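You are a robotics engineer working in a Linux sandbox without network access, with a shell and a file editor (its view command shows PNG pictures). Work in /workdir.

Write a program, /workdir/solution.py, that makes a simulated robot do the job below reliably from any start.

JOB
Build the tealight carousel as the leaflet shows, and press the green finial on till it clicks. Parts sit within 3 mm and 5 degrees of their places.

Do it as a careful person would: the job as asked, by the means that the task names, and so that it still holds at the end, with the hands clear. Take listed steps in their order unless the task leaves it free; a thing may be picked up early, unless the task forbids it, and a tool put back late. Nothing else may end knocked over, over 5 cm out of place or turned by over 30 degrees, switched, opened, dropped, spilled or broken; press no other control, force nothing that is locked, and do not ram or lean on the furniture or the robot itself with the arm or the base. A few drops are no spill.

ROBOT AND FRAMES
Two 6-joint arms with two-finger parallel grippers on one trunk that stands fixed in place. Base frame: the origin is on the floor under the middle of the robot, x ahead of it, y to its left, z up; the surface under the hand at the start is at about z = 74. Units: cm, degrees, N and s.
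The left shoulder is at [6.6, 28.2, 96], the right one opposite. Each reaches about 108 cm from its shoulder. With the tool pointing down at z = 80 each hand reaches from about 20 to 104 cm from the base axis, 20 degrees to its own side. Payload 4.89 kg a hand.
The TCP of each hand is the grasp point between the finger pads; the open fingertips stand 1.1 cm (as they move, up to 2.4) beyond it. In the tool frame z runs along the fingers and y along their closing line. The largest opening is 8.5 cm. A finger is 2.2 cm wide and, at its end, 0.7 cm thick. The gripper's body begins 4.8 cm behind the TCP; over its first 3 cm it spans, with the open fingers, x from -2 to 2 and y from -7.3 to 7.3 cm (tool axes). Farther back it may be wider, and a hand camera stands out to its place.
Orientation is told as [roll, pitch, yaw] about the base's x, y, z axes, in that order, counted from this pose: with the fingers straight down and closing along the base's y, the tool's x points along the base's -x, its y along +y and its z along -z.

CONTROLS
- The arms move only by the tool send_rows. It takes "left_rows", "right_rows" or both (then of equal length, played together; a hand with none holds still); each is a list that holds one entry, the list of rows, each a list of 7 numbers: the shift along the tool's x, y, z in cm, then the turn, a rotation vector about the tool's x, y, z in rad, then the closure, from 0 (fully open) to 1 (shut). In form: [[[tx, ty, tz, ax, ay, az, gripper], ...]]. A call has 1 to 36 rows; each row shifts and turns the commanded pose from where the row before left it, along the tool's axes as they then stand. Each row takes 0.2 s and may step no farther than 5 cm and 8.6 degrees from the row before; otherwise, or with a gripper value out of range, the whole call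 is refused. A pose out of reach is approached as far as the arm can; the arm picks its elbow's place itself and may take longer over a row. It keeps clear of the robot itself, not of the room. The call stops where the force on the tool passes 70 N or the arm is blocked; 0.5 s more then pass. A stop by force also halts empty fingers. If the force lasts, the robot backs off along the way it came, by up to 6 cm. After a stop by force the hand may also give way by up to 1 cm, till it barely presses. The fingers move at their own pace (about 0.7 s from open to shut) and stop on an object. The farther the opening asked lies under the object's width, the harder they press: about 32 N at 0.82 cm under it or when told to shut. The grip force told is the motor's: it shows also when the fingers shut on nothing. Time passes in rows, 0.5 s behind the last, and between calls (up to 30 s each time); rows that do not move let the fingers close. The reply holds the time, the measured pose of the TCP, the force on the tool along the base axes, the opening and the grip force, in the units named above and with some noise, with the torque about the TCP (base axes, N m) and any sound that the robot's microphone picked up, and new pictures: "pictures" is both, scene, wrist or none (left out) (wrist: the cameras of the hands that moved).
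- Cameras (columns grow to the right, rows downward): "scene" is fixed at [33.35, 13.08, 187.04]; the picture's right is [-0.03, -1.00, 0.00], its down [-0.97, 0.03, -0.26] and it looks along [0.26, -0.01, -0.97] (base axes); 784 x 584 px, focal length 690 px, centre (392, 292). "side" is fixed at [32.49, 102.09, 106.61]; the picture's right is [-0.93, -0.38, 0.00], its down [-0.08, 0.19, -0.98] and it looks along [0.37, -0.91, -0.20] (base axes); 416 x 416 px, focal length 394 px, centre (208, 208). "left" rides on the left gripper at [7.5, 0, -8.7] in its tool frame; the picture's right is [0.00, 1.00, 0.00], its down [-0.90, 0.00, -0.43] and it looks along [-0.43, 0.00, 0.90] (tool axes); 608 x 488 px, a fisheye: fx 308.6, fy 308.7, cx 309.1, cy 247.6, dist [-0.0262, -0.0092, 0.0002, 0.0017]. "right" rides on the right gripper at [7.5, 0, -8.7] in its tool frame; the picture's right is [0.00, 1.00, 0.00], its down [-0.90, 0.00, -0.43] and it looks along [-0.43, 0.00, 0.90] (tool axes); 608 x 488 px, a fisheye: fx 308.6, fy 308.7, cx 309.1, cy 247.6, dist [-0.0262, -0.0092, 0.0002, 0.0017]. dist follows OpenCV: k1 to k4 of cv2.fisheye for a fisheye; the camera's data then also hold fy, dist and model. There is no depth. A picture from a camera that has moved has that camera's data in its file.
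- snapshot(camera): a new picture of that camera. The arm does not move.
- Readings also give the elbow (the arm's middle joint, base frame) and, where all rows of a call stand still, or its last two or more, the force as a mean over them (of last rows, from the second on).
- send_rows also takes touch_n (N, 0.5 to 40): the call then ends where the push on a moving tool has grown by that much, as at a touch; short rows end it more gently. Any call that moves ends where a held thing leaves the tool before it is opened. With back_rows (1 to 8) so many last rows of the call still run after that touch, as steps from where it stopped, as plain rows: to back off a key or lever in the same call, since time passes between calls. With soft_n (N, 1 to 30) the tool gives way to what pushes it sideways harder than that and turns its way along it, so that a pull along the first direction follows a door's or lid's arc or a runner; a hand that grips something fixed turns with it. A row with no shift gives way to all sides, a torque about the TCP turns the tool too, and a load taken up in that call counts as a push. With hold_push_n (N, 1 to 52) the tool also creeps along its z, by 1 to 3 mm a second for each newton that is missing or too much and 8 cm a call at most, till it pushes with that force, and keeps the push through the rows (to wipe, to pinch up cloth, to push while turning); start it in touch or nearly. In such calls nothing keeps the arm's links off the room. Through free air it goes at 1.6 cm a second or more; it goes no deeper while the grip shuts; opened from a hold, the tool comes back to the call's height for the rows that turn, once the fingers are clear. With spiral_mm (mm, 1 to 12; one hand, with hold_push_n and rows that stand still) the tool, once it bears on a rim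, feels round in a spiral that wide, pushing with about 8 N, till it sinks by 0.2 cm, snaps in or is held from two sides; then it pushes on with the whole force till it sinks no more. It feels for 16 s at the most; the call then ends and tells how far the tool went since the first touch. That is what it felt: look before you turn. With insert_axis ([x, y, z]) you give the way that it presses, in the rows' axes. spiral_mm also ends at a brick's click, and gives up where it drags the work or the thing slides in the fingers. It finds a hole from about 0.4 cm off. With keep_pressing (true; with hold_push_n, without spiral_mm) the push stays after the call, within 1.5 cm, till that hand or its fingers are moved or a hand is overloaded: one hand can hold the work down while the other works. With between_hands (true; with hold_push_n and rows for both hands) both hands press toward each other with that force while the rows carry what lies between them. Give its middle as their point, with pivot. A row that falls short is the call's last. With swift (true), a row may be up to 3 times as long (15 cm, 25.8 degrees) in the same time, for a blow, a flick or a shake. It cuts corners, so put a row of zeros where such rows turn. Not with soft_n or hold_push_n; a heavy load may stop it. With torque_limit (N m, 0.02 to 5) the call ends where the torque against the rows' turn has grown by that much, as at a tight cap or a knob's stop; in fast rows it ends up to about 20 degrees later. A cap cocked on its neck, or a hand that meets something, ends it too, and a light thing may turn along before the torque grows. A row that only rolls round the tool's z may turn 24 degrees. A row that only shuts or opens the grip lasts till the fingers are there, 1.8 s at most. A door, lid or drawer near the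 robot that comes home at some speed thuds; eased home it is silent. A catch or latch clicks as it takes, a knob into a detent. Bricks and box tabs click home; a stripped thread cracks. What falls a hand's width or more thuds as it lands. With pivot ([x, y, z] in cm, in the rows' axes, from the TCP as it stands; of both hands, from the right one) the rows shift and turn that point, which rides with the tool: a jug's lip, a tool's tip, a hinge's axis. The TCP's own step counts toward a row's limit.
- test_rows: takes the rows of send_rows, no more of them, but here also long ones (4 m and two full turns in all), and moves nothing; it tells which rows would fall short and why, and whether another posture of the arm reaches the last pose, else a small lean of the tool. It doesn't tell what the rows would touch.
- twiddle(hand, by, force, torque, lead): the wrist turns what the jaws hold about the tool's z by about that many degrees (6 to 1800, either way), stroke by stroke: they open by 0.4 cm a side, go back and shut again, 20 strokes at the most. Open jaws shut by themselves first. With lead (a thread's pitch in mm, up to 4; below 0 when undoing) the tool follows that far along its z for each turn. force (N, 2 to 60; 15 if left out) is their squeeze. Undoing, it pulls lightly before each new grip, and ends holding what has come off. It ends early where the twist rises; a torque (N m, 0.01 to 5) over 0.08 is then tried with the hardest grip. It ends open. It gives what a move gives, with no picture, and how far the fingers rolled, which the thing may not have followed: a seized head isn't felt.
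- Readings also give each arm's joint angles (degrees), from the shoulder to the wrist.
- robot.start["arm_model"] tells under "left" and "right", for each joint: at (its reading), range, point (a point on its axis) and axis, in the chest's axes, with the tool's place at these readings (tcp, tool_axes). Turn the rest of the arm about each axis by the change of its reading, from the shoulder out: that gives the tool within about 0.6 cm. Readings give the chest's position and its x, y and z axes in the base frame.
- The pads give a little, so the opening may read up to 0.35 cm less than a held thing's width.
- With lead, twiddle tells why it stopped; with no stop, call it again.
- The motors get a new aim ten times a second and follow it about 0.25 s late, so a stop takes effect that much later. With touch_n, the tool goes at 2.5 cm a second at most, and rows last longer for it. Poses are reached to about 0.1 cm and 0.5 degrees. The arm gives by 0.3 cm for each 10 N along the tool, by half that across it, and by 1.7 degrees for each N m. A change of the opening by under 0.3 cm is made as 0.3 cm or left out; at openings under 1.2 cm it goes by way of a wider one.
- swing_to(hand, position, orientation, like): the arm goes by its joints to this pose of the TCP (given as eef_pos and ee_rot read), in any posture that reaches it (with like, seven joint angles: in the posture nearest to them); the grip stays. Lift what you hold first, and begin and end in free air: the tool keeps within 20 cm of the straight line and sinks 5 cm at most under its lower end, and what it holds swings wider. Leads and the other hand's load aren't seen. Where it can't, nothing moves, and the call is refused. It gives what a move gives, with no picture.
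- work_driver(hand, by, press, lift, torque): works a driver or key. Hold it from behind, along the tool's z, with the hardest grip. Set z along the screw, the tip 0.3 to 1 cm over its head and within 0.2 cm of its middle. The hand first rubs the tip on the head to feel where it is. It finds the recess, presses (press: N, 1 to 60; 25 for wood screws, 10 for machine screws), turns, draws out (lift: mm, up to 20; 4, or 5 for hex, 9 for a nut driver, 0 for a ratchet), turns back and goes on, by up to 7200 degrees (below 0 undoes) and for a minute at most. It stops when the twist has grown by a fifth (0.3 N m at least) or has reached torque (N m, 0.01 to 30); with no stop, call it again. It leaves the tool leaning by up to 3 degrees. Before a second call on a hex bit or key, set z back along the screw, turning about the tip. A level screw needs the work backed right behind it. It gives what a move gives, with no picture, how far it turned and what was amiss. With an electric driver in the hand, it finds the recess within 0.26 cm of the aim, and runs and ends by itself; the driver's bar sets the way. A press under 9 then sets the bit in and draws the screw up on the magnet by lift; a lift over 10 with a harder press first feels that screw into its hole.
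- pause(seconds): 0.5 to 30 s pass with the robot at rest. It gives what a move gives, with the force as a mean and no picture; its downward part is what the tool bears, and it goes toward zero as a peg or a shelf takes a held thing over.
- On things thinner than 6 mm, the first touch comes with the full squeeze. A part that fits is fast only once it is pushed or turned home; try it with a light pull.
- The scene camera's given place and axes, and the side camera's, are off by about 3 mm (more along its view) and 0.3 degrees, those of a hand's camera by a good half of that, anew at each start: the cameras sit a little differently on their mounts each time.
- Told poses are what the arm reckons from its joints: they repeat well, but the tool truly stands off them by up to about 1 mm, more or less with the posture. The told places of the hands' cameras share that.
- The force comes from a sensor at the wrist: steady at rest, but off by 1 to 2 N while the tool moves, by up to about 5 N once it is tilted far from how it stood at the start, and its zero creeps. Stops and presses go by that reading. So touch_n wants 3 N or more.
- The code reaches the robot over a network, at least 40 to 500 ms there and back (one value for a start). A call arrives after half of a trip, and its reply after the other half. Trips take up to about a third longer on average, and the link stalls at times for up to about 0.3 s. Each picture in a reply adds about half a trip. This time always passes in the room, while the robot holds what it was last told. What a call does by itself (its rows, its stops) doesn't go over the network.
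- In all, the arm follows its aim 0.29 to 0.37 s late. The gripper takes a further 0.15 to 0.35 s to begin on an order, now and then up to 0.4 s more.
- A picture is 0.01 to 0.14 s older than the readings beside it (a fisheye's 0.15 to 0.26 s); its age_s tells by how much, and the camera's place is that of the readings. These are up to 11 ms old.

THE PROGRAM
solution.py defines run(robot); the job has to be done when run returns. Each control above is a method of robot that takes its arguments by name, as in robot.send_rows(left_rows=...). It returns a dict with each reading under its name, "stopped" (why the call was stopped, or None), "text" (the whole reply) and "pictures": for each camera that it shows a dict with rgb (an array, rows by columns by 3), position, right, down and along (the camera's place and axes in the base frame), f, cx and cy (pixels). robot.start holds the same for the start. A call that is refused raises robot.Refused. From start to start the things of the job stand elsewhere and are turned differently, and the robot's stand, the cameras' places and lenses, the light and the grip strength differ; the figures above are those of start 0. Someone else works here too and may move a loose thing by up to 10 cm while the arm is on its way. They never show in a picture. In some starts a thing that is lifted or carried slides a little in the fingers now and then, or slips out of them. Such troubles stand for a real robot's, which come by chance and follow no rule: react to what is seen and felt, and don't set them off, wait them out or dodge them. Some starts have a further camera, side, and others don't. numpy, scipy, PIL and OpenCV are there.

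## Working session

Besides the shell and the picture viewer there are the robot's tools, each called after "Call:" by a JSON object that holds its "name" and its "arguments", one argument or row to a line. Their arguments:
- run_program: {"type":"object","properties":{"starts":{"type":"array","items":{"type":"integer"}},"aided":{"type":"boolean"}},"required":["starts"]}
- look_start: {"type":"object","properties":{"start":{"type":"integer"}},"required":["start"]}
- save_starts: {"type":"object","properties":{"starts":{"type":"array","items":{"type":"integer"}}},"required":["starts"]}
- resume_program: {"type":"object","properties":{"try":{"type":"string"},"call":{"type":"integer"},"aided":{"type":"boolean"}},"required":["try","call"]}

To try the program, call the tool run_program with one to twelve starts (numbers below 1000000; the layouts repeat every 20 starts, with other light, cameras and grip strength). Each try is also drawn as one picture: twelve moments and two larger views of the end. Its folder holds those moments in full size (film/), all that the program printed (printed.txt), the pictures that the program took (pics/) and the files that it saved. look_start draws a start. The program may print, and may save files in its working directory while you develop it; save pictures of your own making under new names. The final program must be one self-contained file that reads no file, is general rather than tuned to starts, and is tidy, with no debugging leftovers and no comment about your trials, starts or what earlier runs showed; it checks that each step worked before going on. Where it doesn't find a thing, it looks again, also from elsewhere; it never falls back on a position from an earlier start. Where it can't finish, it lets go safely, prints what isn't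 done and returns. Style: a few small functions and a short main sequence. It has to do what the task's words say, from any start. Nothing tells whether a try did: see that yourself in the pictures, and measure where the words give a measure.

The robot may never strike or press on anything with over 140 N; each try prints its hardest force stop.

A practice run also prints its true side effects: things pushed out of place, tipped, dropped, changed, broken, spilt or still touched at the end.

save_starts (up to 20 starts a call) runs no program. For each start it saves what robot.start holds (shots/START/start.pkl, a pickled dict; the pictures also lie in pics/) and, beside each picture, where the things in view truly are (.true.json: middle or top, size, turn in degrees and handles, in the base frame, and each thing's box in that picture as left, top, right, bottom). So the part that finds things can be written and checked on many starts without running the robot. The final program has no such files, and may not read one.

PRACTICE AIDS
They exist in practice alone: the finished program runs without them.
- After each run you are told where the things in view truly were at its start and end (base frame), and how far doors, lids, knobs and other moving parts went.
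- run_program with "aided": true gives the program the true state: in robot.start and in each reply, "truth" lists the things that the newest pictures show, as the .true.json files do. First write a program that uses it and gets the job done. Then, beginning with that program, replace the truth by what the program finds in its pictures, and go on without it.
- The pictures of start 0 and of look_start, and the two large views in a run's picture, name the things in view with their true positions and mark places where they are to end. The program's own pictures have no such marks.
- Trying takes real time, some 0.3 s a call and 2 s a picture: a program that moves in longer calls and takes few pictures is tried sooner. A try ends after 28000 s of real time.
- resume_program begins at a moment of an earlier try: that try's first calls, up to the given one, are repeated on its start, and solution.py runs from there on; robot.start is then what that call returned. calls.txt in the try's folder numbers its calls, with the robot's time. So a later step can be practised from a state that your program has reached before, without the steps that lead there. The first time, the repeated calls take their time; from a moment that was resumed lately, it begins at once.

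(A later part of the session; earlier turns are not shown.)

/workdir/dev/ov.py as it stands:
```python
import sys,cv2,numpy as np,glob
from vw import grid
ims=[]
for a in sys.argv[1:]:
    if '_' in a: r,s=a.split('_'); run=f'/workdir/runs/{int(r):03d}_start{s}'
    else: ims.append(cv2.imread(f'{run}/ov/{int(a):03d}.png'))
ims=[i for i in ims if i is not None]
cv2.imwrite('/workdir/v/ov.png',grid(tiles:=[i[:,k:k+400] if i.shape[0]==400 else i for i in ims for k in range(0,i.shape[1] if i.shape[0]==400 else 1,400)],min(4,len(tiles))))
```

Call:
{"name": "run_program", "arguments": {
  "starts": [0,1,3,4,5,7,8,9,10,12,15,18]
}}

```text
start 0: the program ran to its end; ended at 1713 s after 736 calls; force stops 0; side effects: none; picture: runs/032_start0/film.png
truly, at the start (base frame, cm): carousel base middle [63.8, 7.8, 76.0], turned -86.0 degrees; tealight middle [40.6, 22.2, 75.1], turned -24.0 degrees; tealight middle [68.1, 24.7, 75.1], turned 98.0 degrees; tealight middle [80.8, 14.9, 75.1], turned 24.0 degrees; tealight middle [47.6, 10.2, 75.1], turned 122.0 degrees; green mast middle [59.7, 36.8, 80.3], turned 74.0 degrees; brass spindle middle [60.2, 23.4, 77.5], turned -126.0 degrees; red hub middle [37.9, 13.5, 75.3], turned -176.0 degrees; wooden vane middle [55.9, -9.3, 75.1], turned 3.0 degrees; wooden vane middle [83.3, -6.9, 75.1], turned -20.0 degrees; wooden vane middle [84.3, -19.7, 75.1], turned -119.0 degrees; wooden vane middle [35.5, -2.3, 75.1], turned -13.0 degrees; wooden vane middle [46.1, -20.5, 75.1], turned -114.0 degrees; wooden vane middle [48.6, -32.6, 75.1], turned 111.0 degrees; green finial middle [52.1, -17.1, 74.9], turned -34.0 degrees; vane holder middle [65.5, -19.1, 75.4], turned -87.0 degrees
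truly, at the end (base frame, cm): carousel base middle [63.7, 7.8, 76.0], turned -86.0 degrees; tealight middle [59.4, 2.9, 76.9], turned -38.0 degrees; tealight middle [68.1, 12.8, 76.9], turned 88.0 degrees; tealight middle [68.7, 3.4, 76.9], turned 19.0 degrees; tealight middle [58.7, 12.2, 76.9], turned 128.0 degrees; green mast middle [63.7, 7.8, 81.5], turned 46.0 degrees; brass spindle middle [63.8, 7.8, 89.0], turned -164.0 degrees; red hub middle [63.8, 7.8, 90.0], turned -176.0 degrees; wooden vane middle [67.4, 2.5, 91.0], turned -56.0 degrees; wooden vane middle [60.9, 2.0, 91.0], turned -116.0 degrees; wooden vane middle [57.3, 7.3, 91.0], turned -176.0 degrees; wooden vane middle [66.6, 13.6, 91.0], turned 64.0 degrees; wooden vane middle [70.2, 8.2, 91.0], turned 4.0 degrees; wooden vane middle [76.5, 15.4, 74.9], turned 56.0 degrees; green finial middle [52.1, -17.1, 74.9], turned -34.0 degrees; pink tablet middle [31.9, -57.0, 79.0], turned -90.0 degrees
layout 0 uns/032_start0
Trouble: forced drop spindle.
Trouble: forced drop vane.
Trouble: the vane slipped out of the right hand.
Trouble: the vane slipped out of the left hand.
Trouble: the vane slipped out of the right hand.
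Trouble: forced drop vane.
Trouble: the vane is not where it was.
Trouble: the vane is not where it was.
Trouble: the vane could not be gripped where it lay.
Trouble: the left hand has no free way.
Trouble: the vane is not where it was.
Trouble: the vane could not be gripped where it lay.
Trouble: the vane is not where it was.
Trouble: the vane is not where it was.
Trouble: the vane is not where it was.
Not done: 1 x vane, 1 x finial, the finial's click

start 1: the program ran to its end; ended at 1306 s after 569 calls; force stops 0; side effects: none; picture: runs/032_start1/film.png
truly, at the start (base frame, cm): carousel base middle [84.0, -1.9, 76.0], turned 9.0 degrees; tealight middle [62.7, 9.1, 75.1], turned 62.0 degrees; tealight middle [67.1, 40.1, 75.1], turned 164.0 degrees; tealight middle [52.2, 18.9, 75.1], turned -83.0 degrees; tealight middle [64.7, 28.4, 75.1], turned -17.0 degrees; green mast middle [73.0, 23.7, 80.3], turned 94.0 degrees; brass spindle middle [68.1, 5.0, 77.5], turned 107.0 degrees; red hub middle [66.8, -1.5, 75.3], turned -85.0 degrees; wooden vane middle [73.4, -40.1, 75.1], turned -109.0 degrees; wooden vane middle [73.0, -17.6, 76.5], turned 0.0 degrees; wooden vane middle [47.1, 2.1, 75.1], turned 5.0 degrees; wooden vane middle [55.0, -32.8, 75.1], turned -110.0 degrees; wooden vane middle [55.3, -11.6, 75.1], turned 90.0 degrees; wooden vane middle [77.1, -26.3, 75.1], turned 170.0 degrees; green finial middle [84.7, -35.0, 74.9], turned 52.0 degrees; vane holder middle [67.2, -24.5, 75.4], turned -90.0 degrees
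truly, at the end (base frame, cm): carousel base middle [84.0, -1.9, 76.0], turned 9.0 degrees; tealight middle [78.7, 1.9, 76.9], turned 54.0 degrees; tealight middle [87.9, 3.3, 76.9], turned 157.0 degrees; tealight middle [89.4, -5.8, 76.9], turned 162.0 degrees; tealight middle [80.2, -7.3, 76.9], turned -49.0 degrees; green mast middle [84.0, -2.0, 81.5], turned -157.0 degrees; brass spindle middle [84.0, -2.0, 89.0], turned 68.0 degrees; red hub middle [84.0, -2.0, 90.0], turned -80.0 degrees; wooden vane middle [79.1, -6.1, 91.0], turned -140.0 degrees; wooden vane middle [78.0, 0.3, 91.0], turned 160.0 degrees; wooden vane middle [89.0, 2.1, 91.0], turned 40.0 degrees; wooden vane middle [99.3, -5.2, 75.2], turned 52.0 degrees; wooden vane middle [82.9, 4.4, 91.0], turned 100.0 degrees; wooden vane middle [90.0, -4.2, 91.0], turned -20.0 degrees; green finial middle [84.7, -35.0, 74.9], turned 52.0 degrees; pink tablet middle [36.9, -62.0, 79.0], turned -90.0 degrees
truly, parts that move: window handle turns from 0 (shut) to 90 (open) degrees: 0 at the start, 0 to 0 on the way, 0 at the end
layout 1 uns/032_start1
Trouble: forced drop mast.
no drop ('vane', 0, 'at', (1.1, 11.5, 24, 0))
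Trouble: forced drop vane.
Trouble: the vane could not be gripped where it lay.
Trouble: the vane could not be gripped where it lay.
Trouble: the vane could not be gripped where it lay.
Trouble: the vane could not be gripped where it lay.
Trouble: the vane could not be gripped where it lay.
Trouble: the vane could not be gripped where it lay.
Trouble: the vane could not be gripped where it lay.
Trouble: the vane could not be gripped where it lay.
Trouble: the vane could not be gripped where it lay.
Not done: 1 x vane, 1 x finial, the finial's click

start 3: the program ran to its end; ended at 1804 s after 747 calls; force stops 0; side effects: none; picture: runs/032_start3/film.png
truly, at the start (base frame, cm): carousel base middle [71.5, 13.0, 76.0], turned -95.0 degrees; tealight middle [63.0, 45.1, 75.1], turned -126.0 degrees; tealight middle [58.1, 37.3, 75.1], turned -110.0 degrees; tealight middle [71.2, 49.6, 75.1], turned 177.0 degrees; tealight middle [45.0, 45.8, 75.1], turned 133.0 degrees; green mast middle [67.2, 34.3, 80.3], turned 92.0 degrees; brass spindle middle [56.9, 18.9, 77.5], turned -99.0 degrees; red hub middle [53.6, -14.3, 75.3], turned 46.0 degrees; wooden vane middle [79.2, -4.5, 75.1], turned -76.0 degrees; wooden vane middle [65.8, -28.7, 76.3], turned -25.0 degrees; wooden vane middle [81.8, -34.3, 75.1], turned 78.0 degrees; wooden vane middle [88.6, -8.5, 75.1], turned 23.0 degrees; wooden vane middle [48.9, 4.0, 75.1], turned 72.0 degrees; wooden vane middle [61.9, -6.6, 75.1], turned -107.0 degrees; green finial middle [55.7, 26.4, 74.9], turned -34.0 degrees; vane holder middle [67.2, -14.5, 75.4], turned -90.0 degrees
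truly, at the end (base frame, cm): carousel base middle [71.5, 13.0, 76.0], turned -95.0 degrees; tealight middle [67.3, 18.0, 76.9], turned -149.0 degrees; tealight middle [66.4, 8.9, 76.9], turned -131.0 degrees; tealight middle [76.6, 17.2, 76.9], turned 154.0 degrees; tealight middle [75.6, 7.9, 76.9], turned 88.0 degrees; green mast middle [71.5, 13.0, 81.5], turned 78.0 degrees; brass spindle middle [71.5, 13.0, 89.0], turned -70.0 degrees; red hub middle [71.5, 13.0, 90.0], turned 87.0 degrees; wooden vane middle [71.1, 6.6, 91.0], turned -93.0 degrees; wooden vane middle [71.9, 19.5, 91.0], turned 87.0 degrees; wooden vane middle [65.7, 10.1, 91.0], turned -153.0 degrees; wooden vane middle [77.2, 15.9, 91.0], turned 27.0 degrees; wooden vane middle [76.9, 9.5, 91.0], turned -33.0 degrees; wooden vane middle [66.1, 16.5, 91.0], turned 147.0 degrees; green finial middle [69.7, 9.5, 77.5], turned 71.0 degrees; pink tablet middle [36.9, -52.0, 79.0], turned -90.0 degrees
layout 3 uns/032_start3
Trouble: the tealight slipped out of the left hand.
Trouble: forced drop spindle.
Trouble: forced drop vane.
Trouble: forced drop vane.
Trouble: the vane slipped out of the left hand.
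Trouble: the finial slipped out of the right hand.
Trouble: forced drop finial.
Trouble: the finial could not be gripped where it lay.
Trouble: the finial could not be gripped where it lay.
Trouble: the finial could not be gripped where it lay.
Trouble: the finial could not be gripped where it lay.
Trouble: the finial could not be gripped where it lay.
Trouble: the finial could not be gripped where it lay.
Trouble: the finial could not be gripped where it lay.
Trouble: the finial could not be gripped where it lay.
Not done: 1 x finial, the finial's click

start 4: the program ran to its end; ended at 1270 s after 629 calls; force stops 0; side effects: none; picture: runs/032_start4/film.png
truly, at the start (base frame, cm): carousel base middle [66.1, 15.7, 76.0], turned -77.0 degrees; tealight middle [80.6, 33.1, 75.1], turned -101.0 degrees; tealight middle [62.1, 38.6, 75.1], turned -15.0 degrees; tealight middle [48.1, 36.5, 75.1], turned 26.0 degrees; tealight middle [74.3, 44.7, 75.1], turned -170.0 degrees; green mast middle [74.0, 38.2, 80.3], turned 91.0 degrees; brass spindle middle [63.9, 32.8, 77.5], turned -45.0 degrees; red hub middle [41.0, 4.0, 75.3], turned -88.0 degrees; wooden vane middle [51.4, 6.4, 75.1], turned -100.0 degrees; wooden vane middle [55.0, -20.7, 75.1], turned -93.0 degrees; wooden vane middle [73.0, -12.2, 76.5], turned 0.0 degrees; wooden vane middle [91.3, 12.7, 75.1], turned 39.0 degrees; wooden vane middle [76.5, -37.4, 75.1], turned -48.0 degrees; wooden vane middle [61.0, -36.6, 75.1], turned -107.0 degrees; green finial middle [74.7, -22.7, 74.9], turned -103.0 degrees; mast holder middle [74.1, 35.4, 75.3], turned -89.0 degrees
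truly, at the end (base frame, cm): carousel base middle [66.1, 15.7, 76.0], turned -77.0 degrees; tealight middle [69.6, 21.3, 76.9], turned -116.0 degrees; tealight middle [60.5, 19.2, 76.9], turned -35.0 degrees; tealight middle [71.7, 12.3, 76.9], turned -4.0 degrees; tealight middle [62.6, 10.1, 76.9], turned 155.0 degrees; green mast middle [66.1, 15.7, 81.5], turned 31.0 degrees; brass spindle middle [66.1, 15.7, 89.0], turned -63.0 degrees; red hub middle [66.1, 15.7, 90.0], turned -74.0 degrees; wooden vane middle [67.9, 9.5, 91.0], turned -74.0 degrees; wooden vane middle [61.7, 11.1, 91.0], turned -134.0 degrees; wooden vane middle [59.9, 17.3, 91.0], turned 166.0 degrees; wooden vane middle [72.4, 14.2, 91.0], turned -14.0 degrees; wooden vane middle [64.4, 21.9, 91.0], turned 106.0 degrees; wooden vane middle [70.6, 20.4, 91.0], turned 46.0 degrees; green finial middle [66.1, 15.7, 93.1], turned -103.0 degrees; pink tablet middle [36.9, -52.0, 79.0], turned -90.0 degrees
layout 4 uns/032_start4
Trouble: forced drop mast.
no drop ('vane', 1, 'at', (13.0, 1.5, 24, 0))
Trouble: forced drop vane.
Trouble: forced drop finial.
The carousel is built, and the finial has clicked on.

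start 5: the program ran to its end; ended at 1514 s after 729 calls; force stops 0; side effects: none; picture: runs/032_start5/film.png
truly, at the start (base frame, cm): carousel base middle [66.3, 2.5, 76.0], turned -93.0 degrees; tealight middle [55.8, 25.6, 75.1], turned -104.0 degrees; tealight middle [73.0, 27.3, 75.1], turned 41.0 degrees; tealight middle [49.4, 20.1, 75.1], turned 69.0 degrees; tealight middle [42.1, 33.2, 75.1], turned -153.0 degrees; green mast middle [65.8, 29.2, 80.3], turned 92.0 degrees; brass spindle middle [88.0, 5.8, 77.5], turned -123.0 degrees; red hub middle [88.8, -0.7, 75.3], turned -164.0 degrees; wooden vane middle [46.8, 11.0, 75.1], turned 137.0 degrees; wooden vane middle [47.6, 0.0, 75.1], turned 141.0 degrees; wooden vane middle [82.6, -43.0, 75.1], turned -17.0 degrees; wooden vane middle [40.6, -11.5, 75.1], turned -142.0 degrees; wooden vane middle [55.8, -19.6, 75.1], turned 55.0 degrees; wooden vane middle [87.8, -19.3, 75.1], turned 58.0 degrees; green finial middle [76.1, -11.9, 74.9], turned 157.0 degrees; vane holder middle [67.2, -24.5, 75.4], turned -90.0 degrees
truly, at the end (base frame, cm): carousel base middle [66.3, 2.5, 76.0], turned -93.0 degrees; tealight middle [61.9, 7.5, 76.9], turned -122.0 degrees; tealight middle [61.4, -1.9, 76.9], turned 69.0 degrees; tealight middle [71.2, 7.0, 76.9], turned 65.0 degrees; tealight middle [70.8, -2.4, 76.9], turned 169.0 degrees; green mast middle [66.3, 2.5, 81.5], turned 68.0 degrees; brass spindle middle [66.3, 2.5, 89.0], turned -133.0 degrees; red hub middle [66.3, 2.5, 90.0], turned -152.0 degrees; wooden vane middle [60.9, 5.9, 91.0], turned 148.0 degrees; wooden vane middle [66.0, -4.0, 91.0], turned -92.0 degrees; wooden vane middle [60.6, -0.6,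 91.0], turned -152.0 degrees; wooden vane middle [72.0, 5.5, 91.0], turned 28.0 degrees; wooden vane middle [71.8, -0.9, 91.0], turned -32.0 degrees; wooden vane middle [66.5, 8.9, 91.0], turned 88.0 degrees; green finial middle [66.3, 2.5, 93.1], turned -141.0 degrees; pink tablet middle [36.9, -62.0, 79.0], turned -90.0 degrees
layout 5 uns/032_start5
Trouble: the tealight is not where it was.
Trouble: the tealight slipped out of the left hand.
Trouble: the vane slipped out of the right hand.
Trouble: forced drop vane.
Trouble: forced drop vane.
Trouble: forced drop finial.
The carousel is built, and the finial has clicked on.

start 7: the program ran to its end; ended at 1853 s after 1009 calls; force stops 0; side effects: none; picture: runs/032_start7/film.png
truly, at the start (base frame, cm): carousel base middle [60.0, 10.6, 76.0], turned -81.0 degrees; tealight middle [75.9, 3.0, 75.1], turned 93.0 degrees; tealight middle [80.3, 39.8, 75.1], turned -99.0 degrees; tealight middle [65.4, 37.1, 75.1], turned -30.0 degrees; tealight middle [39.3, 28.7, 75.1], turned -9.0 degrees; green mast middle [76.4, 27.8, 80.3], turned 82.0 degrees; brass spindle middle [66.4, 30.5, 77.5], turned -164.0 degrees; red hub middle [57.3, -7.2, 75.3], turned -177.0 degrees; wooden vane middle [62.1, -19.2, 75.1], turned -121.0 degrees; wooden vane middle [61.0, -33.9, 75.1], turned -119.0 degrees; wooden vane middle [86.1, -15.7, 75.1], turned 11.0 degrees; wooden vane middle [43.4, -15.2, 75.1], turned 156.0 degrees; wooden vane middle [74.5, -25.1, 76.5], turned 2.0 degrees; wooden vane middle [71.3, -37.1, 75.1], turned 173.0 degrees; green finial middle [77.2, -9.4, 74.9], turned 23.0 degrees; vane holder middle [68.5, -18.4, 75.4], turned -88.0 degrees
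truly, at the end (base frame, cm): carousel base middle [60.0, 10.6, 76.0], turned -81.0 degrees; tealight middle [65.4, 6.7, 76.9], turned 86.0 degrees; tealight middle [56.1, 5.3, 76.9], turned -134.0 degrees; tealight middle [63.9, 15.8, 76.9], turned -52.0 degrees; tealight middle [54.8, 14.5, 76.9], turned -20.0 degrees; green mast middle [60.0, 10.6, 81.5], turned 94.0 degrees; brass spindle middle [60.0, 10.6, 89.0], turned 173.0 degrees; red hub middle [60.0, 10.5, 90.0], turned -141.0 degrees; wooden vane middle [54.0, 12.8, 91.0], turned 159.0 degrees; wooden vane middle [55.0, 6.5, 91.0], turned -141.0 degrees; wooden vane middle [65.0, 14.6, 91.0], turned 39.0 degrees; wooden vane middle [61.0, 4.2, 91.0], turned -81.0 degrees; wooden vane middle [66.0, 8.3, 91.0], turned -21.0 degrees; wooden vane middle [59.0, 16.9, 91.0], turned 99.0 degrees; green finial middle [60.0, 10.6, 93.1], turned 110.0 degrees; pink tablet middle [36.9, -57.0, 79.0], turned -90.0 degrees
layout 7 uns/032_start7
Trouble: forced drop mast.
Trouble: the hub slipped out of the left hand.
Trouble: the mast does not sit right.
Trouble: the spindle does not sit right.
Trouble: the hub slipped out of the left hand.
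Trouble: forced drop vane.
Trouble: the vane slipped out of the right hand.
Trouble: the vane could not be gripped where it lay.
Trouble: forced drop vane.
Trouble: no good grip on the vane.
Trouble: no good grip on the vane.
Trouble: the vane slipped out of the right hand.
Trouble: forced drop finial.
The carousel is built, and the finial has clicked on.

start 8: the program ran to its end; ended at 1314 s after 632 calls; force stops 0; side effects: none; picture: runs/032_start8/film.png
truly, at the start (base frame, cm): carousel base middle [67.5, 15.6, 76.0], turned -93.0 degrees; tealight middle [62.4, 52.8, 75.1], turned -159.0 degrees; tealight middle [47.0, 30.4, 75.1], turned -72.0 degrees; tealight middle [56.3, 42.1, 75.1], turned -103.0 degrees; tealight middle [54.4, 33.5, 75.1], turned -13.0 degrees; green mast middle [74.2, 41.3, 80.3], turned 60.0 degrees; brass spindle middle [48.3, 18.6, 77.5], turned 11.0 degrees; red hub middle [88.8, -13.3, 75.3], turned -19.0 degrees; wooden vane middle [70.1, -2.7, 75.1], turned 106.0 degrees; wooden vane middle [86.4, 6.9, 75.1], turned 41.0 degrees; wooden vane middle [71.2, -12.2, 76.5], turned 0.0 degrees; wooden vane middle [74.0, -27.0, 75.1], turned -81.0 degrees; wooden vane middle [48.7, -4.2, 75.1], turned 79.0 degrees; wooden vane middle [51.7, -16.2, 75.1], turned 137.0 degrees; green finial middle [49.0, 11.7, 74.9], turned -117.0 degrees; vane holder middle [65.3, -14.5, 75.4], turned -90.0 degrees
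truly, at the end (base frame, cm): carousel base middle [67.5, 15.6, 76.0], turned -93.0 degrees; tealight middle [71.9, 10.7, 76.9], turned 166.0 degrees; tealight middle [72.3, 20.0, 76.9], turned -74.0 degrees; tealight middle [62.6, 11.1, 76.9], turned -134.0 degrees; tealight middle [63.0, 20.5, 76.9], turned -28.0 degrees; green mast middle [67.5, 15.6, 81.5], turned 42.0 degrees; brass spindle middle [67.5, 15.6, 89.0], turned 9.0 degrees; red hub middle [67.6, 15.6, 90.0], turned -3.0 degrees; wooden vane middle [61.1, 15.9, 91.0], turned 177.0 degrees; wooden vane middle [74.0, 15.2, 91.0], turned -3.0 degrees; wooden vane middle [71.1, 21.0, 91.0], turned 57.0 degrees; wooden vane middle [64.0, 10.2, 91.0], turned -123.0 degrees; wooden vane middle [70.5, 9.9, 91.0], turned -63.0 degrees; wooden vane middle [64.7, 21.4, 91.0], turned 117.0 degrees; green finial middle [67.5, 15.6, 93.1], turned 2.0 degrees; pink tablet middle [36.9, -52.0, 79.0], turned -90.0 degrees
layout 8 uns/032_start8
Trouble: forced drop vane.
Trouble: forced drop vane.
Trouble: forced drop finial.
The carousel is built, and the finial has clicked on.

start 9: the program ran to its end; ended at 1611 s after 703 calls; force stops 0; side effects: none; picture: runs/032_start9/film.png
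truly, at the start (base frame, cm): carousel base middle [76.5, 8.4, 76.0], turned -82.0 degrees; tealight middle [70.1, 47.1, 75.1], turned -111.0 degrees; tealight middle [62.3, 30.6, 75.1], turned -128.0 degrees; tealight middle [61.2, 12.1, 75.1], turned -133.0 degrees; tealight middle [56.1, 19.2, 75.1], turned -27.0 degrees; green mast middle [74.6, 35.5, 80.3], turned 79.0 degrees; brass spindle middle [74.4, 24.1, 77.5], turned 63.0 degrees; red hub middle [54.8, -5.0, 75.3], turned 133.0 degrees; wooden vane middle [46.1, 13.3, 75.1], turned 155.0 degrees; wooden vane middle [85.7, -16.8, 75.1], turned -153.0 degrees; wooden vane middle [57.5, -37.7, 75.1], turned -20.0 degrees; wooden vane middle [58.1, -20.4, 75.1], turned -48.0 degrees; wooden vane middle [60.7, -31.7, 75.1], turned 143.0 degrees; wooden vane middle [86.0, -30.8, 75.1], turned -120.0 degrees; green finial middle [91.5, -6.6, 74.9], turned -86.0 degrees; vane holder middle [72.2, -19.5, 75.4], turned -90.0 degrees
truly, at the end (base frame, cm): carousel base middle [76.5, 8.4, 76.0], turned -82.0 degrees; tealight middle [81.8, 4.6, 76.9], turned -152.0 degrees; tealight middle [72.5, 3.1, 76.9], turned -153.0 degrees; tealight middle [71.1, 12.3, 76.9], turned -127.0 degrees; tealight middle [80.5, 13.7, 76.9], turned -34.0 degrees; green mast middle [76.5, 8.4, 81.5], turned 61.0 degrees; brass spindle middle [76.5, 8.4, 89.0], turned 74.0 degrees; red hub middle [76.5, 8.4, 90.0], turned 158.0 degrees; wooden vane middle [77.4, 2.0, 91.0], turned -82.0 degrees; wooden vane middle [75.7, 14.8, 91.0], turned 98.0 degrees; wooden vane middle [81.6, 12.4, 91.0], turned 38.0 degrees; wooden vane middle [82.5, 6.0, 91.0], turned -22.0 degrees; wooden vane middle [70.6, 10.9, 91.0], turned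 158.0 degrees; wooden vane middle [71.4, 4.5, 91.0], turned -142.0 degrees; green finial middle [82.1, 8.4, 76.7], turned 123.0 degrees; pink tablet middle [41.9, -57.0, 79.0], turned -90.0 degrees
layout 9 uns/032_start9
Trouble: forced drop spindle.
Trouble: forced drop vane.
Trouble: forced drop vane.
Trouble: forced drop finial.
Trouble: the finial could not be gripped where it lay.
Trouble: the finial could not be gripped where it lay.
Trouble: the finial could not be gripped where it lay.
Trouble: the finial could not be gripped where it lay.
Trouble: the finial could not be gripped where it lay.
Trouble: the finial could not be gripped where it lay.
Trouble: the finial could not be gripped where it lay.
Trouble: the finial could not be gripped where it lay.
Trouble: the finial could not be gripped where it lay.
Not done: 1 x finial, the finial's click

start 10: the program ran to its end; ended at 2305 s after 1125 calls; force stops 0; side effects: none; picture: runs/032_start10/film.png
truly, at the start (base frame, cm): carousel base middle [65.2, 8.8, 76.0], turned 7.0 degrees; tealight middle [82.3, -0.5, 75.1], turned 65.0 degrees; tealight middle [49.6, 10.9, 75.1], turned -145.0 degrees; tealight middle [80.4, 7.2, 75.1], turned 0.0 degrees; tealight middle [58.5, 42.3, 75.1], turned -112.0 degrees; green mast middle [67.9, 36.8, 80.3], turned 83.0 degrees; brass spindle middle [73.5, 25.3, 77.5], turned -165.0 degrees; red hub middle [40.2, -12.2, 75.3], turned 124.0 degrees; wooden vane middle [59.9, -25.7, 75.1], turned -24.0 degrees; wooden vane middle [42.6, -0.2, 75.1], turned -136.0 degrees; wooden vane middle [57.3, -36.6, 75.1], turned 81.0 degrees; wooden vane middle [80.4, -26.7, 75.1], turned 150.0 degrees; wooden vane middle [74.0, -40.8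, 75.1], turned 79.0 degrees; wooden vane middle [93.8, -2.2, 75.1], turned -32.0 degrees; green finial middle [55.7, -8.9, 74.9], turned -82.0 degrees; vane holder middle [67.6, -20.7, 75.4], turned -89.0 degrees
truly, at the end (base frame, cm): carousel base middle [65.2, 8.8, 76.0], turned 7.0 degrees; tealight middle [70.4, 4.8, 76.9], turned 69.0 degrees; tealight middle [60.1, 12.9, 76.9], turned -140.0 degrees; tealight middle [69.3, 14.0, 76.9], turned 4.0 degrees; tealight middle [61.1, 3.5, 76.9], turned -154.0 degrees; green mast middle [65.2, 8.8, 81.5], turned -40.0 degrees; brass spindle middle [48.0, 28.0, 77.5], turned -159.0 degrees; red hub middle [40.2, -12.2, 75.3], turned 124.0 degrees; wooden vane middle [59.9, -25.7, 75.1], turned -24.0 degrees; wooden vane middle [42.6, -0.2, 75.1], turned -136.0 degrees; wooden vane middle [57.3, -36.6, 75.1], turned 81.0 degrees; wooden vane middle [80.4, -26.7, 75.1], turned 150.0 degrees; wooden vane middle [74.0, -40.8, 75.1], turned 79.0 degrees; wooden vane middle [93.8, -2.2, 75.1], turned -32.0 degrees; green finial middle [55.7, -8.9, 74.9], turned -82.0 degrees; pink tablet middle [36.9, -57.0, 79.0], turned -90.0 degrees
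layout 10 ns/032_start10
Trouble: forced drop mast.
Trouble: no good grip on the spindle.
Trouble: no good grip on the spindle.
Trouble: the mast is not where it was.
Trouble: the mast is not where it was.
Trouble: the mast is not where it was.
Trouble: the mast is not where it was.
Trouble: no good grip on the spindle.
Trouble: the mast is not where it was.
Trouble: no good grip on the spindle.
Trouble: the mast is not where it was.
Not done: 1 x spindle, 1 x hub, 6 x vane, 1 x finial, the finial's click

start 12: the program ran to its end; ended at 1591 s after 761 calls; force stops 0; side effects: none; picture: runs/032_start12/film.png
truly, at the start (base frame, cm): carousel base middle [61.7, 8.5, 76.0], turned -165.0 degrees; tealight middle [38.8, 37.3, 75.1], turned 110.0 degrees; tealight middle [58.7, 26.1, 75.1], turned 170.0 degrees; tealight middle [41.1, 24.8, 75.1], turned -15.0 degrees; tealight middle [55.8, 44.4, 75.1], turned -109.0 degrees; green mast middle [69.7, 32.3, 80.3], turned 91.0 degrees; brass spindle middle [80.5, 2.0, 77.5], turned -157.0 degrees; red hub middle [39.5, 8.2, 75.3], turned -160.0 degrees; wooden vane middle [67.5, -12.5, 75.1], turned -98.0 degrees; wooden vane middle [87.9, -9.2, 75.1], turned -45.0 degrees; wooden vane middle [42.2, -28.6, 75.1], turned -137.0 degrees; wooden vane middle [35.3, -4.9, 75.1], turned -110.0 degrees; wooden vane middle [84.7, -21.2, 75.1], turned -79.0 degrees; wooden vane middle [73.4, -29.2, 75.1], turned 4.0 degrees; green finial middle [52.5, -22.5, 74.9], turned 148.0 degrees; leaflet middle [85.6, 44.7, 87.3], turned -94.0 degrees
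truly, at the end (base frame, cm): carousel base middle [61.7, 8.5, 76.0], turned -165.0 degrees; tealight middle [58.4, 2.8, 76.9], turned 74.0 degrees; tealight middle [65.0, 14.1, 76.9], turned 152.0 degrees; tealight middle [67.4, 5.2, 76.9], turned -17.0 degrees; tealight middle [56.0, 11.8, 76.9], turned -153.0 degrees; green mast middle [61.7, 8.5, 81.5], turned 91.0 degrees; brass spindle middle [61.7, 8.5, 89.0], turned -179.0 degrees; red hub middle [61.7, 8.5, 90.0], turned -165.0 degrees; wooden vane middle [60.0, 2.3, 91.0], turned -105.0 degrees; wooden vane middle [63.4, 14.7, 91.0], turned 75.0 degrees; wooden vane middle [57.2, 13.1, 91.0], turned 135.0 degrees; wooden vane middle [55.5, 6.9, 91.0], turned -165.0 degrees; wooden vane middle [66.3, 3.9, 91.0], turned -45.0 degrees; wooden vane middle [68.0, 10.1, 91.0], turned 15.0 degrees; green finial middle [61.7, 8.5, 93.1], turned -174.0 degrees; pink tablet middle [31.9, -57.0, 79.0], turned -90.0 degrees
layout 12 ns/032_start12
Trouble: the tealight is not where it was.
Trouble: forced drop spindle.
Trouble: forced drop vane.
Trouble: forced drop vane.
Trouble: the vane slipped out of the left hand.
Trouble: the vane slipped out of the right hand.
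Trouble: forced drop finial.
The carousel is built, and the finial has clicked on.

start 15: the program ran to its end; ended at 1375 s after 630 calls; force stops 0; side effects: none; picture: runs/032_start15/film.png
truly, at the start (base frame, cm): carousel base middle [65.9, 15.3, 76.0], turned 15.0 degrees; tealight middle [42.0, 24.7, 75.1], turned 57.0 degrees; tealight middle [61.0, 41.2, 75.1], turned -98.0 degrees; tealight middle [46.9, 16.5, 75.1], turned 176.0 degrees; tealight middle [50.5, 50.5, 75.1], turned -95.0 degrees; green mast middle [69.4, 40.2, 80.3], turned 75.0 degrees; brass spindle middle [61.0, 35.5, 77.5], turned -173.0 degrees; red hub middle [47.4, -6.9, 75.3], turned 171.0 degrees; wooden vane middle [68.0, -3.0, 76.5], turned 0.0 degrees; wooden vane middle [44.6, -29.6, 75.1], turned -168.0 degrees; wooden vane middle [85.8, -8.1, 75.1], turned 143.0 degrees; wooden vane middle [33.8, 8.0, 75.1], turned 141.0 degrees; wooden vane middle [35.1, -3.0, 75.1], turned 149.0 degrees; wooden vane middle [74.0, -27.7, 75.1], turned 118.0 degrees; green finial middle [48.2, -15.1, 74.9], turned 41.0 degrees; vane holder middle [62.2, -14.5, 75.4], turned -90.0 degrees
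truly, at the end (base frame, cm): carousel base middle [65.9, 15.3, 76.0], turned 15.0 degrees; tealight middle [69.3, 21.0, 76.9], turned 58.0 degrees; tealight middle [60.2, 18.6, 76.9], turned -128.0 degrees; tealight middle [62.6, 9.7, 76.9], turned 176.0 degrees; tealight middle [71.6, 12.0, 76.9], turned -144.0 degrees; green mast middle [65.9, 15.3, 81.5], turned 56.0 degrees; brass spindle middle [65.9, 15.4, 89.0], turned 144.0 degrees; red hub middle [65.9, 15.4, 90.0], turned -165.0 degrees; wooden vane middle [72.2, 17.1, 91.0], turned 15.0 degrees; wooden vane middle [59.7, 13.7, 91.0], turned -165.0 degrees; wooden vane middle [70.5, 10.8, 91.0], turned -45.0 degrees; wooden vane middle [64.3, 9.1, 91.0], turned -105.0 degrees; wooden vane middle [61.4, 19.9, 91.0], turned 135.0 degrees; wooden vane middle [67.6, 21.6, 91.0], turned 75.0 degrees; green finial middle [65.9, 15.4, 93.1], turned -127.0 degrees; pink tablet middle [31.9, -52.0, 79.0], turned -90.0 degrees
layout 15 ns/032_start15
Trouble: forced drop spindle.
no drop ('vane', 2, 'at', (9.8, 0.1, 24, 0))
Trouble: the vane slipped out of the right hand.
Trouble: forced drop vane.
Trouble: forced drop finial.
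The carousel is built, and the finial has clicked on.

start 18: the program ran to its end; ended at 1932 s after 708 calls; force stops 0; side effects: none; picture: runs/032_start18/film.png
truly, at the start (base frame, cm): carousel base middle [69.7, 8.2, 76.0], turned -88.0 degrees; tealight middle [40.1, 26.6, 75.1], turned -137.0 degrees; tealight middle [48.5, 28.8, 75.1], turned -79.0 degrees; tealight middle [63.4, 30.5, 75.1], turned 100.0 degrees; tealight middle [59.6, 23.0, 75.1], turned -90.0 degrees; green mast middle [74.9, 36.6, 80.3], turned 78.0 degrees; brass spindle middle [76.5, 21.0, 77.5], turned 68.0 degrees; red hub middle [49.6, 0.4, 75.3], turned 57.0 degrees; wooden vane middle [44.2, 11.9, 75.1], turned 137.0 degrees; wooden vane middle [56.9, -9.2, 75.1], turned 85.0 degrees; wooden vane middle [80.6, -9.8, 75.1], turned 89.0 degrees; wooden vane middle [82.2, -22.4, 75.1], turned -29.0 degrees; wooden vane middle [41.9, -16.0, 75.1], turned -105.0 degrees; wooden vane middle [56.2, -23.9, 75.1], turned -74.0 degrees; green finial middle [84.9, -41.5, 74.9], turned 112.0 degrees; vane holder middle [67.2, -19.5, 75.4], turned -90.0 degrees
truly, at the end (base frame, cm): carousel base middle [69.7, 8.2, 76.0], turned -88.0 degrees; tealight middle [65.2, 3.3, 76.9], turned -151.0 degrees; tealight middle [74.4, 3.7, 76.9], turned -94.0 degrees; tealight middle [74.1, 13.0, 76.9], turned 86.0 degrees; tealight middle [64.8, 12.7, 76.9], turned -105.0 degrees; green mast middle [69.7, 8.2, 81.5], turned 48.0 degrees; brass spindle middle [69.7, 8.2, 89.0], turned 111.0 degrees; red hub middle [69.7, 8.2, 90.0], turned 62.0 degrees; wooden vane middle [66.3, 13.7, 91.0], turned 122.0 degrees; wooden vane middle [66.7, 2.6, 91.0], turned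 -118.0 degrees; wooden vane middle [63.3, 8.0, 91.0], turned -178.0 degrees; wooden vane middle [92.5, 9.2, 75.1], turned -158.0 degrees; wooden vane middle [76.1, 8.4, 91.0], turned 2.0 degrees; wooden vane middle [73.1, 2.8, 91.0], turned -58.0 degrees; green finial middle [84.9, -41.5, 74.9], turned 112.0 degrees; pink tablet middle [36.9, -57.0, 79.0], turned -90.0 degrees
layout 18 ns/032_start18
Trouble: forced drop spindle.
Trouble: the spindle slipped out of the left hand.
Trouble: forced drop vane.
Trouble: forced drop vane.
Trouble: the vane could not be gripped where it lay.
Trouble: the vane could not be gripped where it lay.
Trouble: the vane could not be gripped where it lay.
Trouble: the vane could not be gripped where it lay.
Trouble: the vane could not be gripped where it lay.
Trouble: the vane could not be gripped where it lay.
Trouble: the vane could not be gripped where it lay.
Trouble: the vane could not be gripped where it lay.
Trouble: the vane could not be gripped where it lay.
Trouble: the vane could not be gripped where it lay.
Trouble: the vane could not be gripped where it lay.
Not done: 1 x vane, 1 x finial, the finial's click
```

```bash
cd /workdir && grep -n -E "DROP" runs/032_start10/log.txt | cut -c1-100; awk '$1>=62 && $1<=125' runs/032_start10/log.txt | cut -c1-170
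```

```text
65:65 DROP ('mast', 0, 'at', (12.6, -0.7, 14, 0))
62 pick 0.2 left w 2.2 final True tilt 1 in-part 0 at [68. 37. 75.]
63 measure mast 0.90 (67.97 36.55 74.53) yaw -28.3 tilt 1.0 d [ 0.01 -0.02 -0.02]
64 taken left t=300.9 gap 2.16 f 31.8 F [0.4, -0.6, 1.0] err -0.01 0.02 0.03 | -0.3 -0.0 0.2
65 DROP ('mast', 0, 'at', (12.6, -0.7, 14, 0))
66 TROUBLE left t=311.5 gap 4.16 f 0.0 F [0.2, -0.1, 0.4] at [78.  8. 93.] right t=272.9 gap 8.52 f 0.0 F [0.2, 0.0, 0.2] at [ 33. -58. 106.] forced drop mast  
67 moved [('mast', array([77.9,  8.1, 75. ]))]
68 survey {}
69 measure base 0.85 (65.20 8.79 73.93) yaw 6.8 tilt 0.1 d [-0.02  0.04 -0.03]
70 measure tealight 0.93 (69.31 14.01 75.78) yaw 7.0 tilt 1.0 d [-0.02 -0.07  0.04]
71 measure tealight 0.92 (70.38 4.75 75.76) yaw 7.9 tilt 1.4 d [ 0.   -0.02  0.03]
72 measure tealight 0.96 (60.02 12.87 75.71) yaw 9.4 tilt 1.0 d [-0.01 -0.05 -0.03]
73 measure tealight 0.96 (61.08 3.56 75.71) yaw -38.2 tilt 0.8 d [-0.03 -0.02 -0.02]
74 install mast 0 t=326.7
75 locate mast 0.88 (78.79 23.29 74.99) yaw -77.4 tilt 90.4
76 pick 5.5 left w 2.2 final False tilt 0 in-part 90 at [79. 23. 75.]
77 measure mast 0.93 (78.79 23.26 74.94) yaw -77.1 tilt 90.5 d [-0.   -0.04 -0.05]
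78 taken left t=344.8 gap 2.16 f 39.2 F [0.2, -0.2, 0.1] err -0.04 0.07 0.03 | -0.1 0.2 0.2
79 handover 0.9 right w 2.2 final True tilt 45 in-part 0 at [ 56. -16.  78.]
80 held mast 0.64 d 0.11 0.01 -0.18 | -0.0 -0.4 -0.2
81 taken right t=367.8 gap 2.2 f 39.6 F [0.6, 0.2, 2.0] err -0.01 -0.03 0.06 | -0.2 0.2 -0.3
82 measure base 0.89 (65.25 8.84 73.99) yaw 6.8 tilt 0.2 d [0.03 0.14 0.04]
83 measure base 0.86 (65.24 8.84 74.02) yaw 6.9 tilt 0.2 d [-0.   -0.    0.03]
84 side base 0.78 (65.23 8.74 73.96) yaw 6.9 tilt 0.2 d [-0.01 -0.1  -0.06]
85 held mast 0.73 d 0.01 0.02 -0.02 | 0.3 -0.0 0.0
86 in right t=408.3 gap 2.16 f 38.4 F [0.3, 0.5, 0.5] STOP row 11 (right hand): touch  -0.02 -0.02 2.03 | -0.3 0.1 -0.1
87 measure base 0.88 (65.18 8.81 74.02) yaw 6.8 tilt 0.2 d [-0.06 -0.03 -0.01]
88 measure base 0.92 (65.20 8.80 74.02) yaw 6.8 tilt 0.2 d [ 0.02 -0.01 -0.  ]
89 side base 0.76 (65.23 8.75 73.93) yaw 6.8 tilt 0.1 d [ 0.03 -0.05 -0.09]
90 held mast 0.63 d -0.07 -0.02 0.10 | -0.1 0.2 0.0
91 in right t=442.7 gap 2.16 f 39.3 F [0.5, 0.1, 1.9] STOP row 12 (right hand): touch  0.04 0.03 -0.14 | 0.0 0.0 -0.3
92 measure mast 0.63 (65.17 8.83 75.62) yaw 81.8 tilt 0.3 d [-0.04  0.04 -0.2 ]
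93 seated 0.02 0.05 -0.00 | 0.0 0.1 0.0
94 install spindle 0 t=447.5
95 locate spindle 0.93 (73.46 25.36 74.00) yaw 2.9 tilt 0.2
96 pick 1.2 left w 1.8 final True tilt 0 in-part 0 at [73. 25. 74.]
97 measure spindle 0.89 (73.52 25.23 74.00) yaw 2.9 tilt 0.4 d [ 0.05 -0.09  0.01]
98 taken left t=478.0 gap 1.8 f 28.8 F [-0.1, -0.6, 1.2] err 0.01 0.03 -0.08 | 0.0 -0.1 0.0
99 measure base 0.84 (65.21 8.75 73.98) yaw 6.7 tilt 0.2 d [ 0.   -0.05 -0.05]
100 measure mast 0.69 (65.19 8.69 75.75) yaw 80.6 tilt 0.3 d [ 0.01 -0.09 -0.03]
101 measure base 0.88 (65.24 8.74 73.96) yaw 6.7 tilt 0.2 d [ 0.02 -0.01 -0.02]
102 measure mast 0.60 (65.23 8.63 75.70) yaw 75.3 tilt 0.6 d [ 0.01 -0.02 -0.03]
103 side mast 0.44 (65.39 8.93 75.66) yaw 75.3 tilt 0.6 d [ 0.16  0.3  -0.04]
104 held spindle 0.86 d 0.07 0.00 -0.02 | -0.1 -0.8 -0.0
105 in left t=508.7 gap 1.8 f 29.8 F [-0.2, 0.4, 0.8] STOP row 6 (left hand): touch a  0.02 -0.05 2.02 | -0.0 0.1 -0.2
106 measure base 0.84 (65.22 8.68 73.95) yaw 6.7 tilt 0.2 d [-0.02 -0.05 -0.01]
107 measure mast 0.63 (65.27 8.61 75.66) yaw 75.4 tilt 0.5 d [ 0.03  0.02 -0.02]
108 measure base 0.86 (65.21 8.71 73.96) yaw 6.7 tilt 0.2 d [-0.01  0.02  0.02]
109 measure mast 0.58 (65.31 8.56 75.64) yaw 72.3 tilt 0.9 d [ 0.04 -0.04 -0.04]
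110 side mast 0.46 (65.40 8.80 75.52) yaw 72.3 tilt 0.9 d [ 0.09  0.24 -0.12]
111 held spindle 0.87 d -0.01 -0.00 0.01 | 0.1 -0.0 -0.0
112 in left t=539.1 gap 1.8 f 29.4 F [-0.3, -0.4, 0.8] STOP row 6 (left hand): touch a  -0.04 -0.02 2.06 | -0.1 0.0 -0.0
113 measure base 0.84 (65.24 8.73 73.94) yaw 6.8 tilt 0.2 d [ 0.03  0.02 -0.02]
114 measure mast 0.70 (65.27 8.63 75.63) yaw 71.1 tilt 0.6 d [-0.05  0.02  0.01]
115 measure base 0.88 (65.22 8.74 73.94) yaw 6.7 tilt 0.2 d [-0.02  0.02 -0.  ]
116 measure mast 0.57 (65.31 8.60 75.62) yaw 68.7 tilt 0.8 d [ 0.04 -0.04 -0.01]
117 side mast 0.39 (65.40 8.85 75.57) yaw 68.7 tilt 0.8 d [ 0.09  0.25 -0.05]
118 held spindle 0.85 d -0.02 0.01 0.03 | -0.1 0.2 -0.0
119 in left t=568.5 gap 1.8 f 28.9 F [-0.2, 0.0, 0.6] STOP row 6 (left hand): touch a  -0.08 -0.06 2.05 | -0.1 0.1 -0.1
120 measure base 0.84 (65.20 8.70 73.93) yaw 6.8 tilt 0.2 d [-0.02 -0.04 -0.01]
121 measure mast 0.65 (65.35 8.57 75.59) yaw 67.0 tilt 1.0 d [ 0.03  0.02 -0.02]
122 measure base 0.85 (65.20 8.72 73.96) yaw 6.8 tilt 0.2 d [0.   0.02 0.03]
123 measure mast 0.60 (65.40 8.53 75.58) yaw 67.0 tilt 1.2 d [ 0.04 -0.05 -0.04]
124 side mast 0.43 (65.43 8.79 75.54) yaw 67.0 tilt 1.2 d [ 0.02  0.26 -0.04]
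125 held spindle 0.86 d 0.02 -0.01 -0.02 | 0.2 -0.3 -0.0
```

```bash
cd /workdir/dev && python ov.py 32_10 75 77 80 92 100 103
```

```text
(no output)
```

View /workdir/v/ov.png

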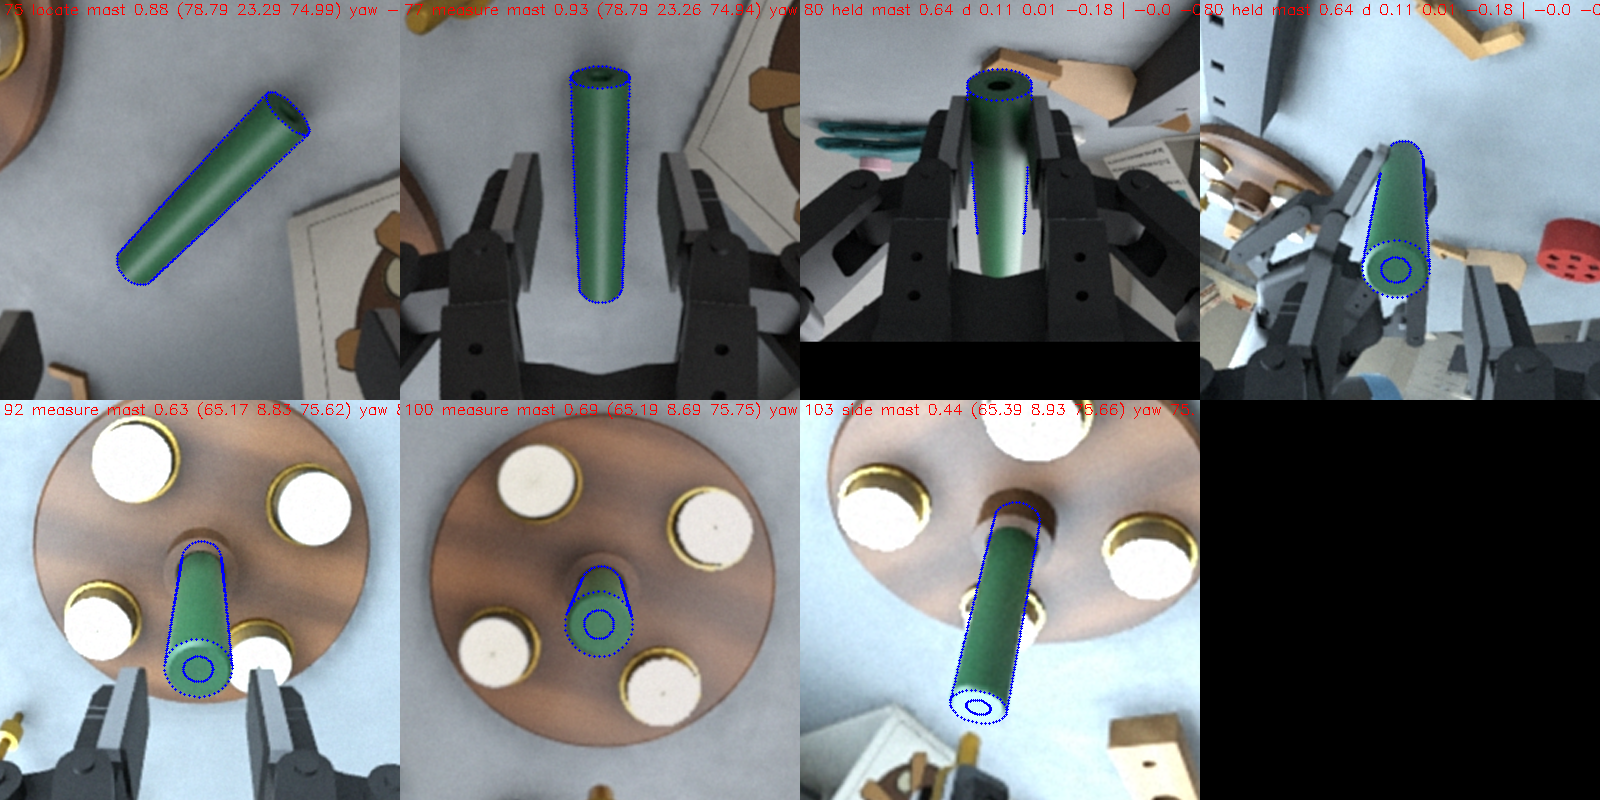

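```bash
cd /workdir && n=$(grep -E "DROP" runs/032_start0/log.txt | tail -1 | cut -d' ' -f1); awk -v n=$n '$1>=n' runs/032_start0/log.txt | grep -v -E "measure (base|tealight|hub)|measure vane .* 91\.[0-9]+\)|install|peg" | cut -c1-150 | sed 's/TROUBLE.*\] \(the\|no\|forced\)/TROUBLE \1/' | head -60
```

```text
299 DROP ('vane', 5, 'at', (8.8, 3.1, 25, 0))
300 TROUBLE left t=1312.9 gap 1.39 f 0.0 F [0.3, -0.8, -0.9] at [ 33.  58. 106.] right t=1326.8 gap 2.81 f 0.1 F [0.2, 0.3, -0.5] at [ 70.  11. 102.] 
309 moved [('vane', array([72.5, 11. , 75. ]))]
310 survey {}
311 locate vane 0.77 (73.61 11.88 75.75) yaw 57.5 tilt 39.6
313 pick 11.5 left w 0.78 final True tilt 55 in-part 30 at [74. 12. 76.]
314 measure vane 0.37 (73.50 12.07 75.74) yaw 54.6 tilt 39.7 d [ 0.08  0.06 -0.01]
315 TROUBLE left t=1363.4 gap 1.39 f 0.1 F [-1.1, -1.7, -3.6] at [73. 19. 80.] right t=1342.5 gap 8.47 f 0.1 F [0.1, 0.1, -0.3] at [ 33. -58. 106.] th
323 locate vane 0.78 (73.58 11.89 75.75) yaw 57.1 tilt 39.4
325 pick 12.3 left w 0.78 final True tilt 55 in-part 30 at [74. 12. 76.]
326 measure vane 0.42 (73.51 12.00 75.74) yaw 54.6 tilt 39.5 d [ 0.09 -0.01 -0.02]
327 TROUBLE left t=1397.8 gap 1.39 f 0.2 F [-0.8, -1.9, -3.3] at [73. 19. 80.] right t=1342.5 gap 8.47 f 0.1 F [0.1, 0.1, -0.3] at [ 33. -58. 106.] th
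336 locate vane 0.73 (73.63 11.83 75.75) yaw 58.4 tilt 39.4
337 tumbled vane 0.89 (73.67 11.75 75.38) yaw 56.5 tilt 58.2
339 drag left t=1460.2 gap 0.0 f 24.8 F [1.1, -0.4, -0.9] STOP row 9 (left hand): touch a  [ 4.2 -4.2  0. ] -0.07 -0.01 -0.25 | -0.1 -0.0 -0.2
340 dragged left t=1466.1 gap 0.0 f 25.0 F [-4.3, 4.0, 8.7]  [ 3.5 -4.1 -1.4]
341 TROUBLE the
342 TROUBLE the
351 locate vane 0.85 (73.56 11.92 75.77) yaw 53.3 tilt 39.7
353 pick 19.8 right w 1.2 final False tilt 51 in-part 90 at [74. 12. 76.]
354 measure vane 0.33 (73.55 12.12 75.77) yaw 53.3 tilt 39.7 d [-0.01  0.2   0.02]
355 TROUBLE the
365 locate vane 0.71 (73.70 11.76 75.71) yaw 57.6 tilt 39.3
366 tumbled vane 0.90 (73.77 11.71 75.36) yaw 55.4 tilt 59.7
368 drag left t=1581.0 gap 0.0 f 18.4 F [-0.3, -1.0, -1.1] STOP row 8 (left hand): touch a  [ 4.2 -4.2  0. ] -0.16 0.00 -0.43 | -0.0 -0.2 -0.0
369 dragged left t=1586.6 gap 0.0 f 18.3 F [-2.6, 2.1, 3.4]  [ 4.1 -4.9 -1.4]
370 TROUBLE left t=1589.1 gap 0.0 f 18.3 F [-0.4, -0.6, -2.4] at [79. 10. 81.] right t=1544.8 gap 8.53 f 0.0 F [0.1, -0.1, -0.6] at [ 33. -58. 106.] t
371 moved []
372 survey {}
382 locate vane 0.78 (73.73 11.85 75.77) yaw 57.0 tilt 39.6
384 pick 9.9 left w 0.78 final True tilt 56 in-part 30 at [74. 12. 76.]
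385 measure vane 0.39 (73.64 11.80 75.76) yaw 55.5 tilt 39.6 d [ 0.01 -0.12 -0.02]
386 TROUBLE the
395 locate vane 0.81 (73.67 11.85 75.70) yaw 54.2 tilt 39.5
397 pick 9.0 left w 0.78 final True tilt 55 in-part 30 at [74. 12. 76.]
398 measure vane 0.40 (73.59 11.96 75.71) yaw 53.6 tilt 39.5 d [-0.04  0.08  0.01]
399 TROUBLE left t=1670.3 gap 2.2 f 0.2 F [-0.3, -1.5, -4.0] at [73. 19. 80.] right t=1617.9 gap 8.53 f 0.1 F [0.4, -0.1, -0.2] at [ 33. -58. 106.] th
408 locate vane 0.82 (73.51 11.90 75.76) yaw 52.9 tilt 39.9
410 pick 20.9 right w 1.2 final False tilt 51 in-part 90 at [74. 12. 76.]
411 measure vane 0.37 (74.04 11.54 75.76) yaw 55.5 tilt 40.0 d [ 0.38 -0.24 -0.01]
412 TROUBLE the
```

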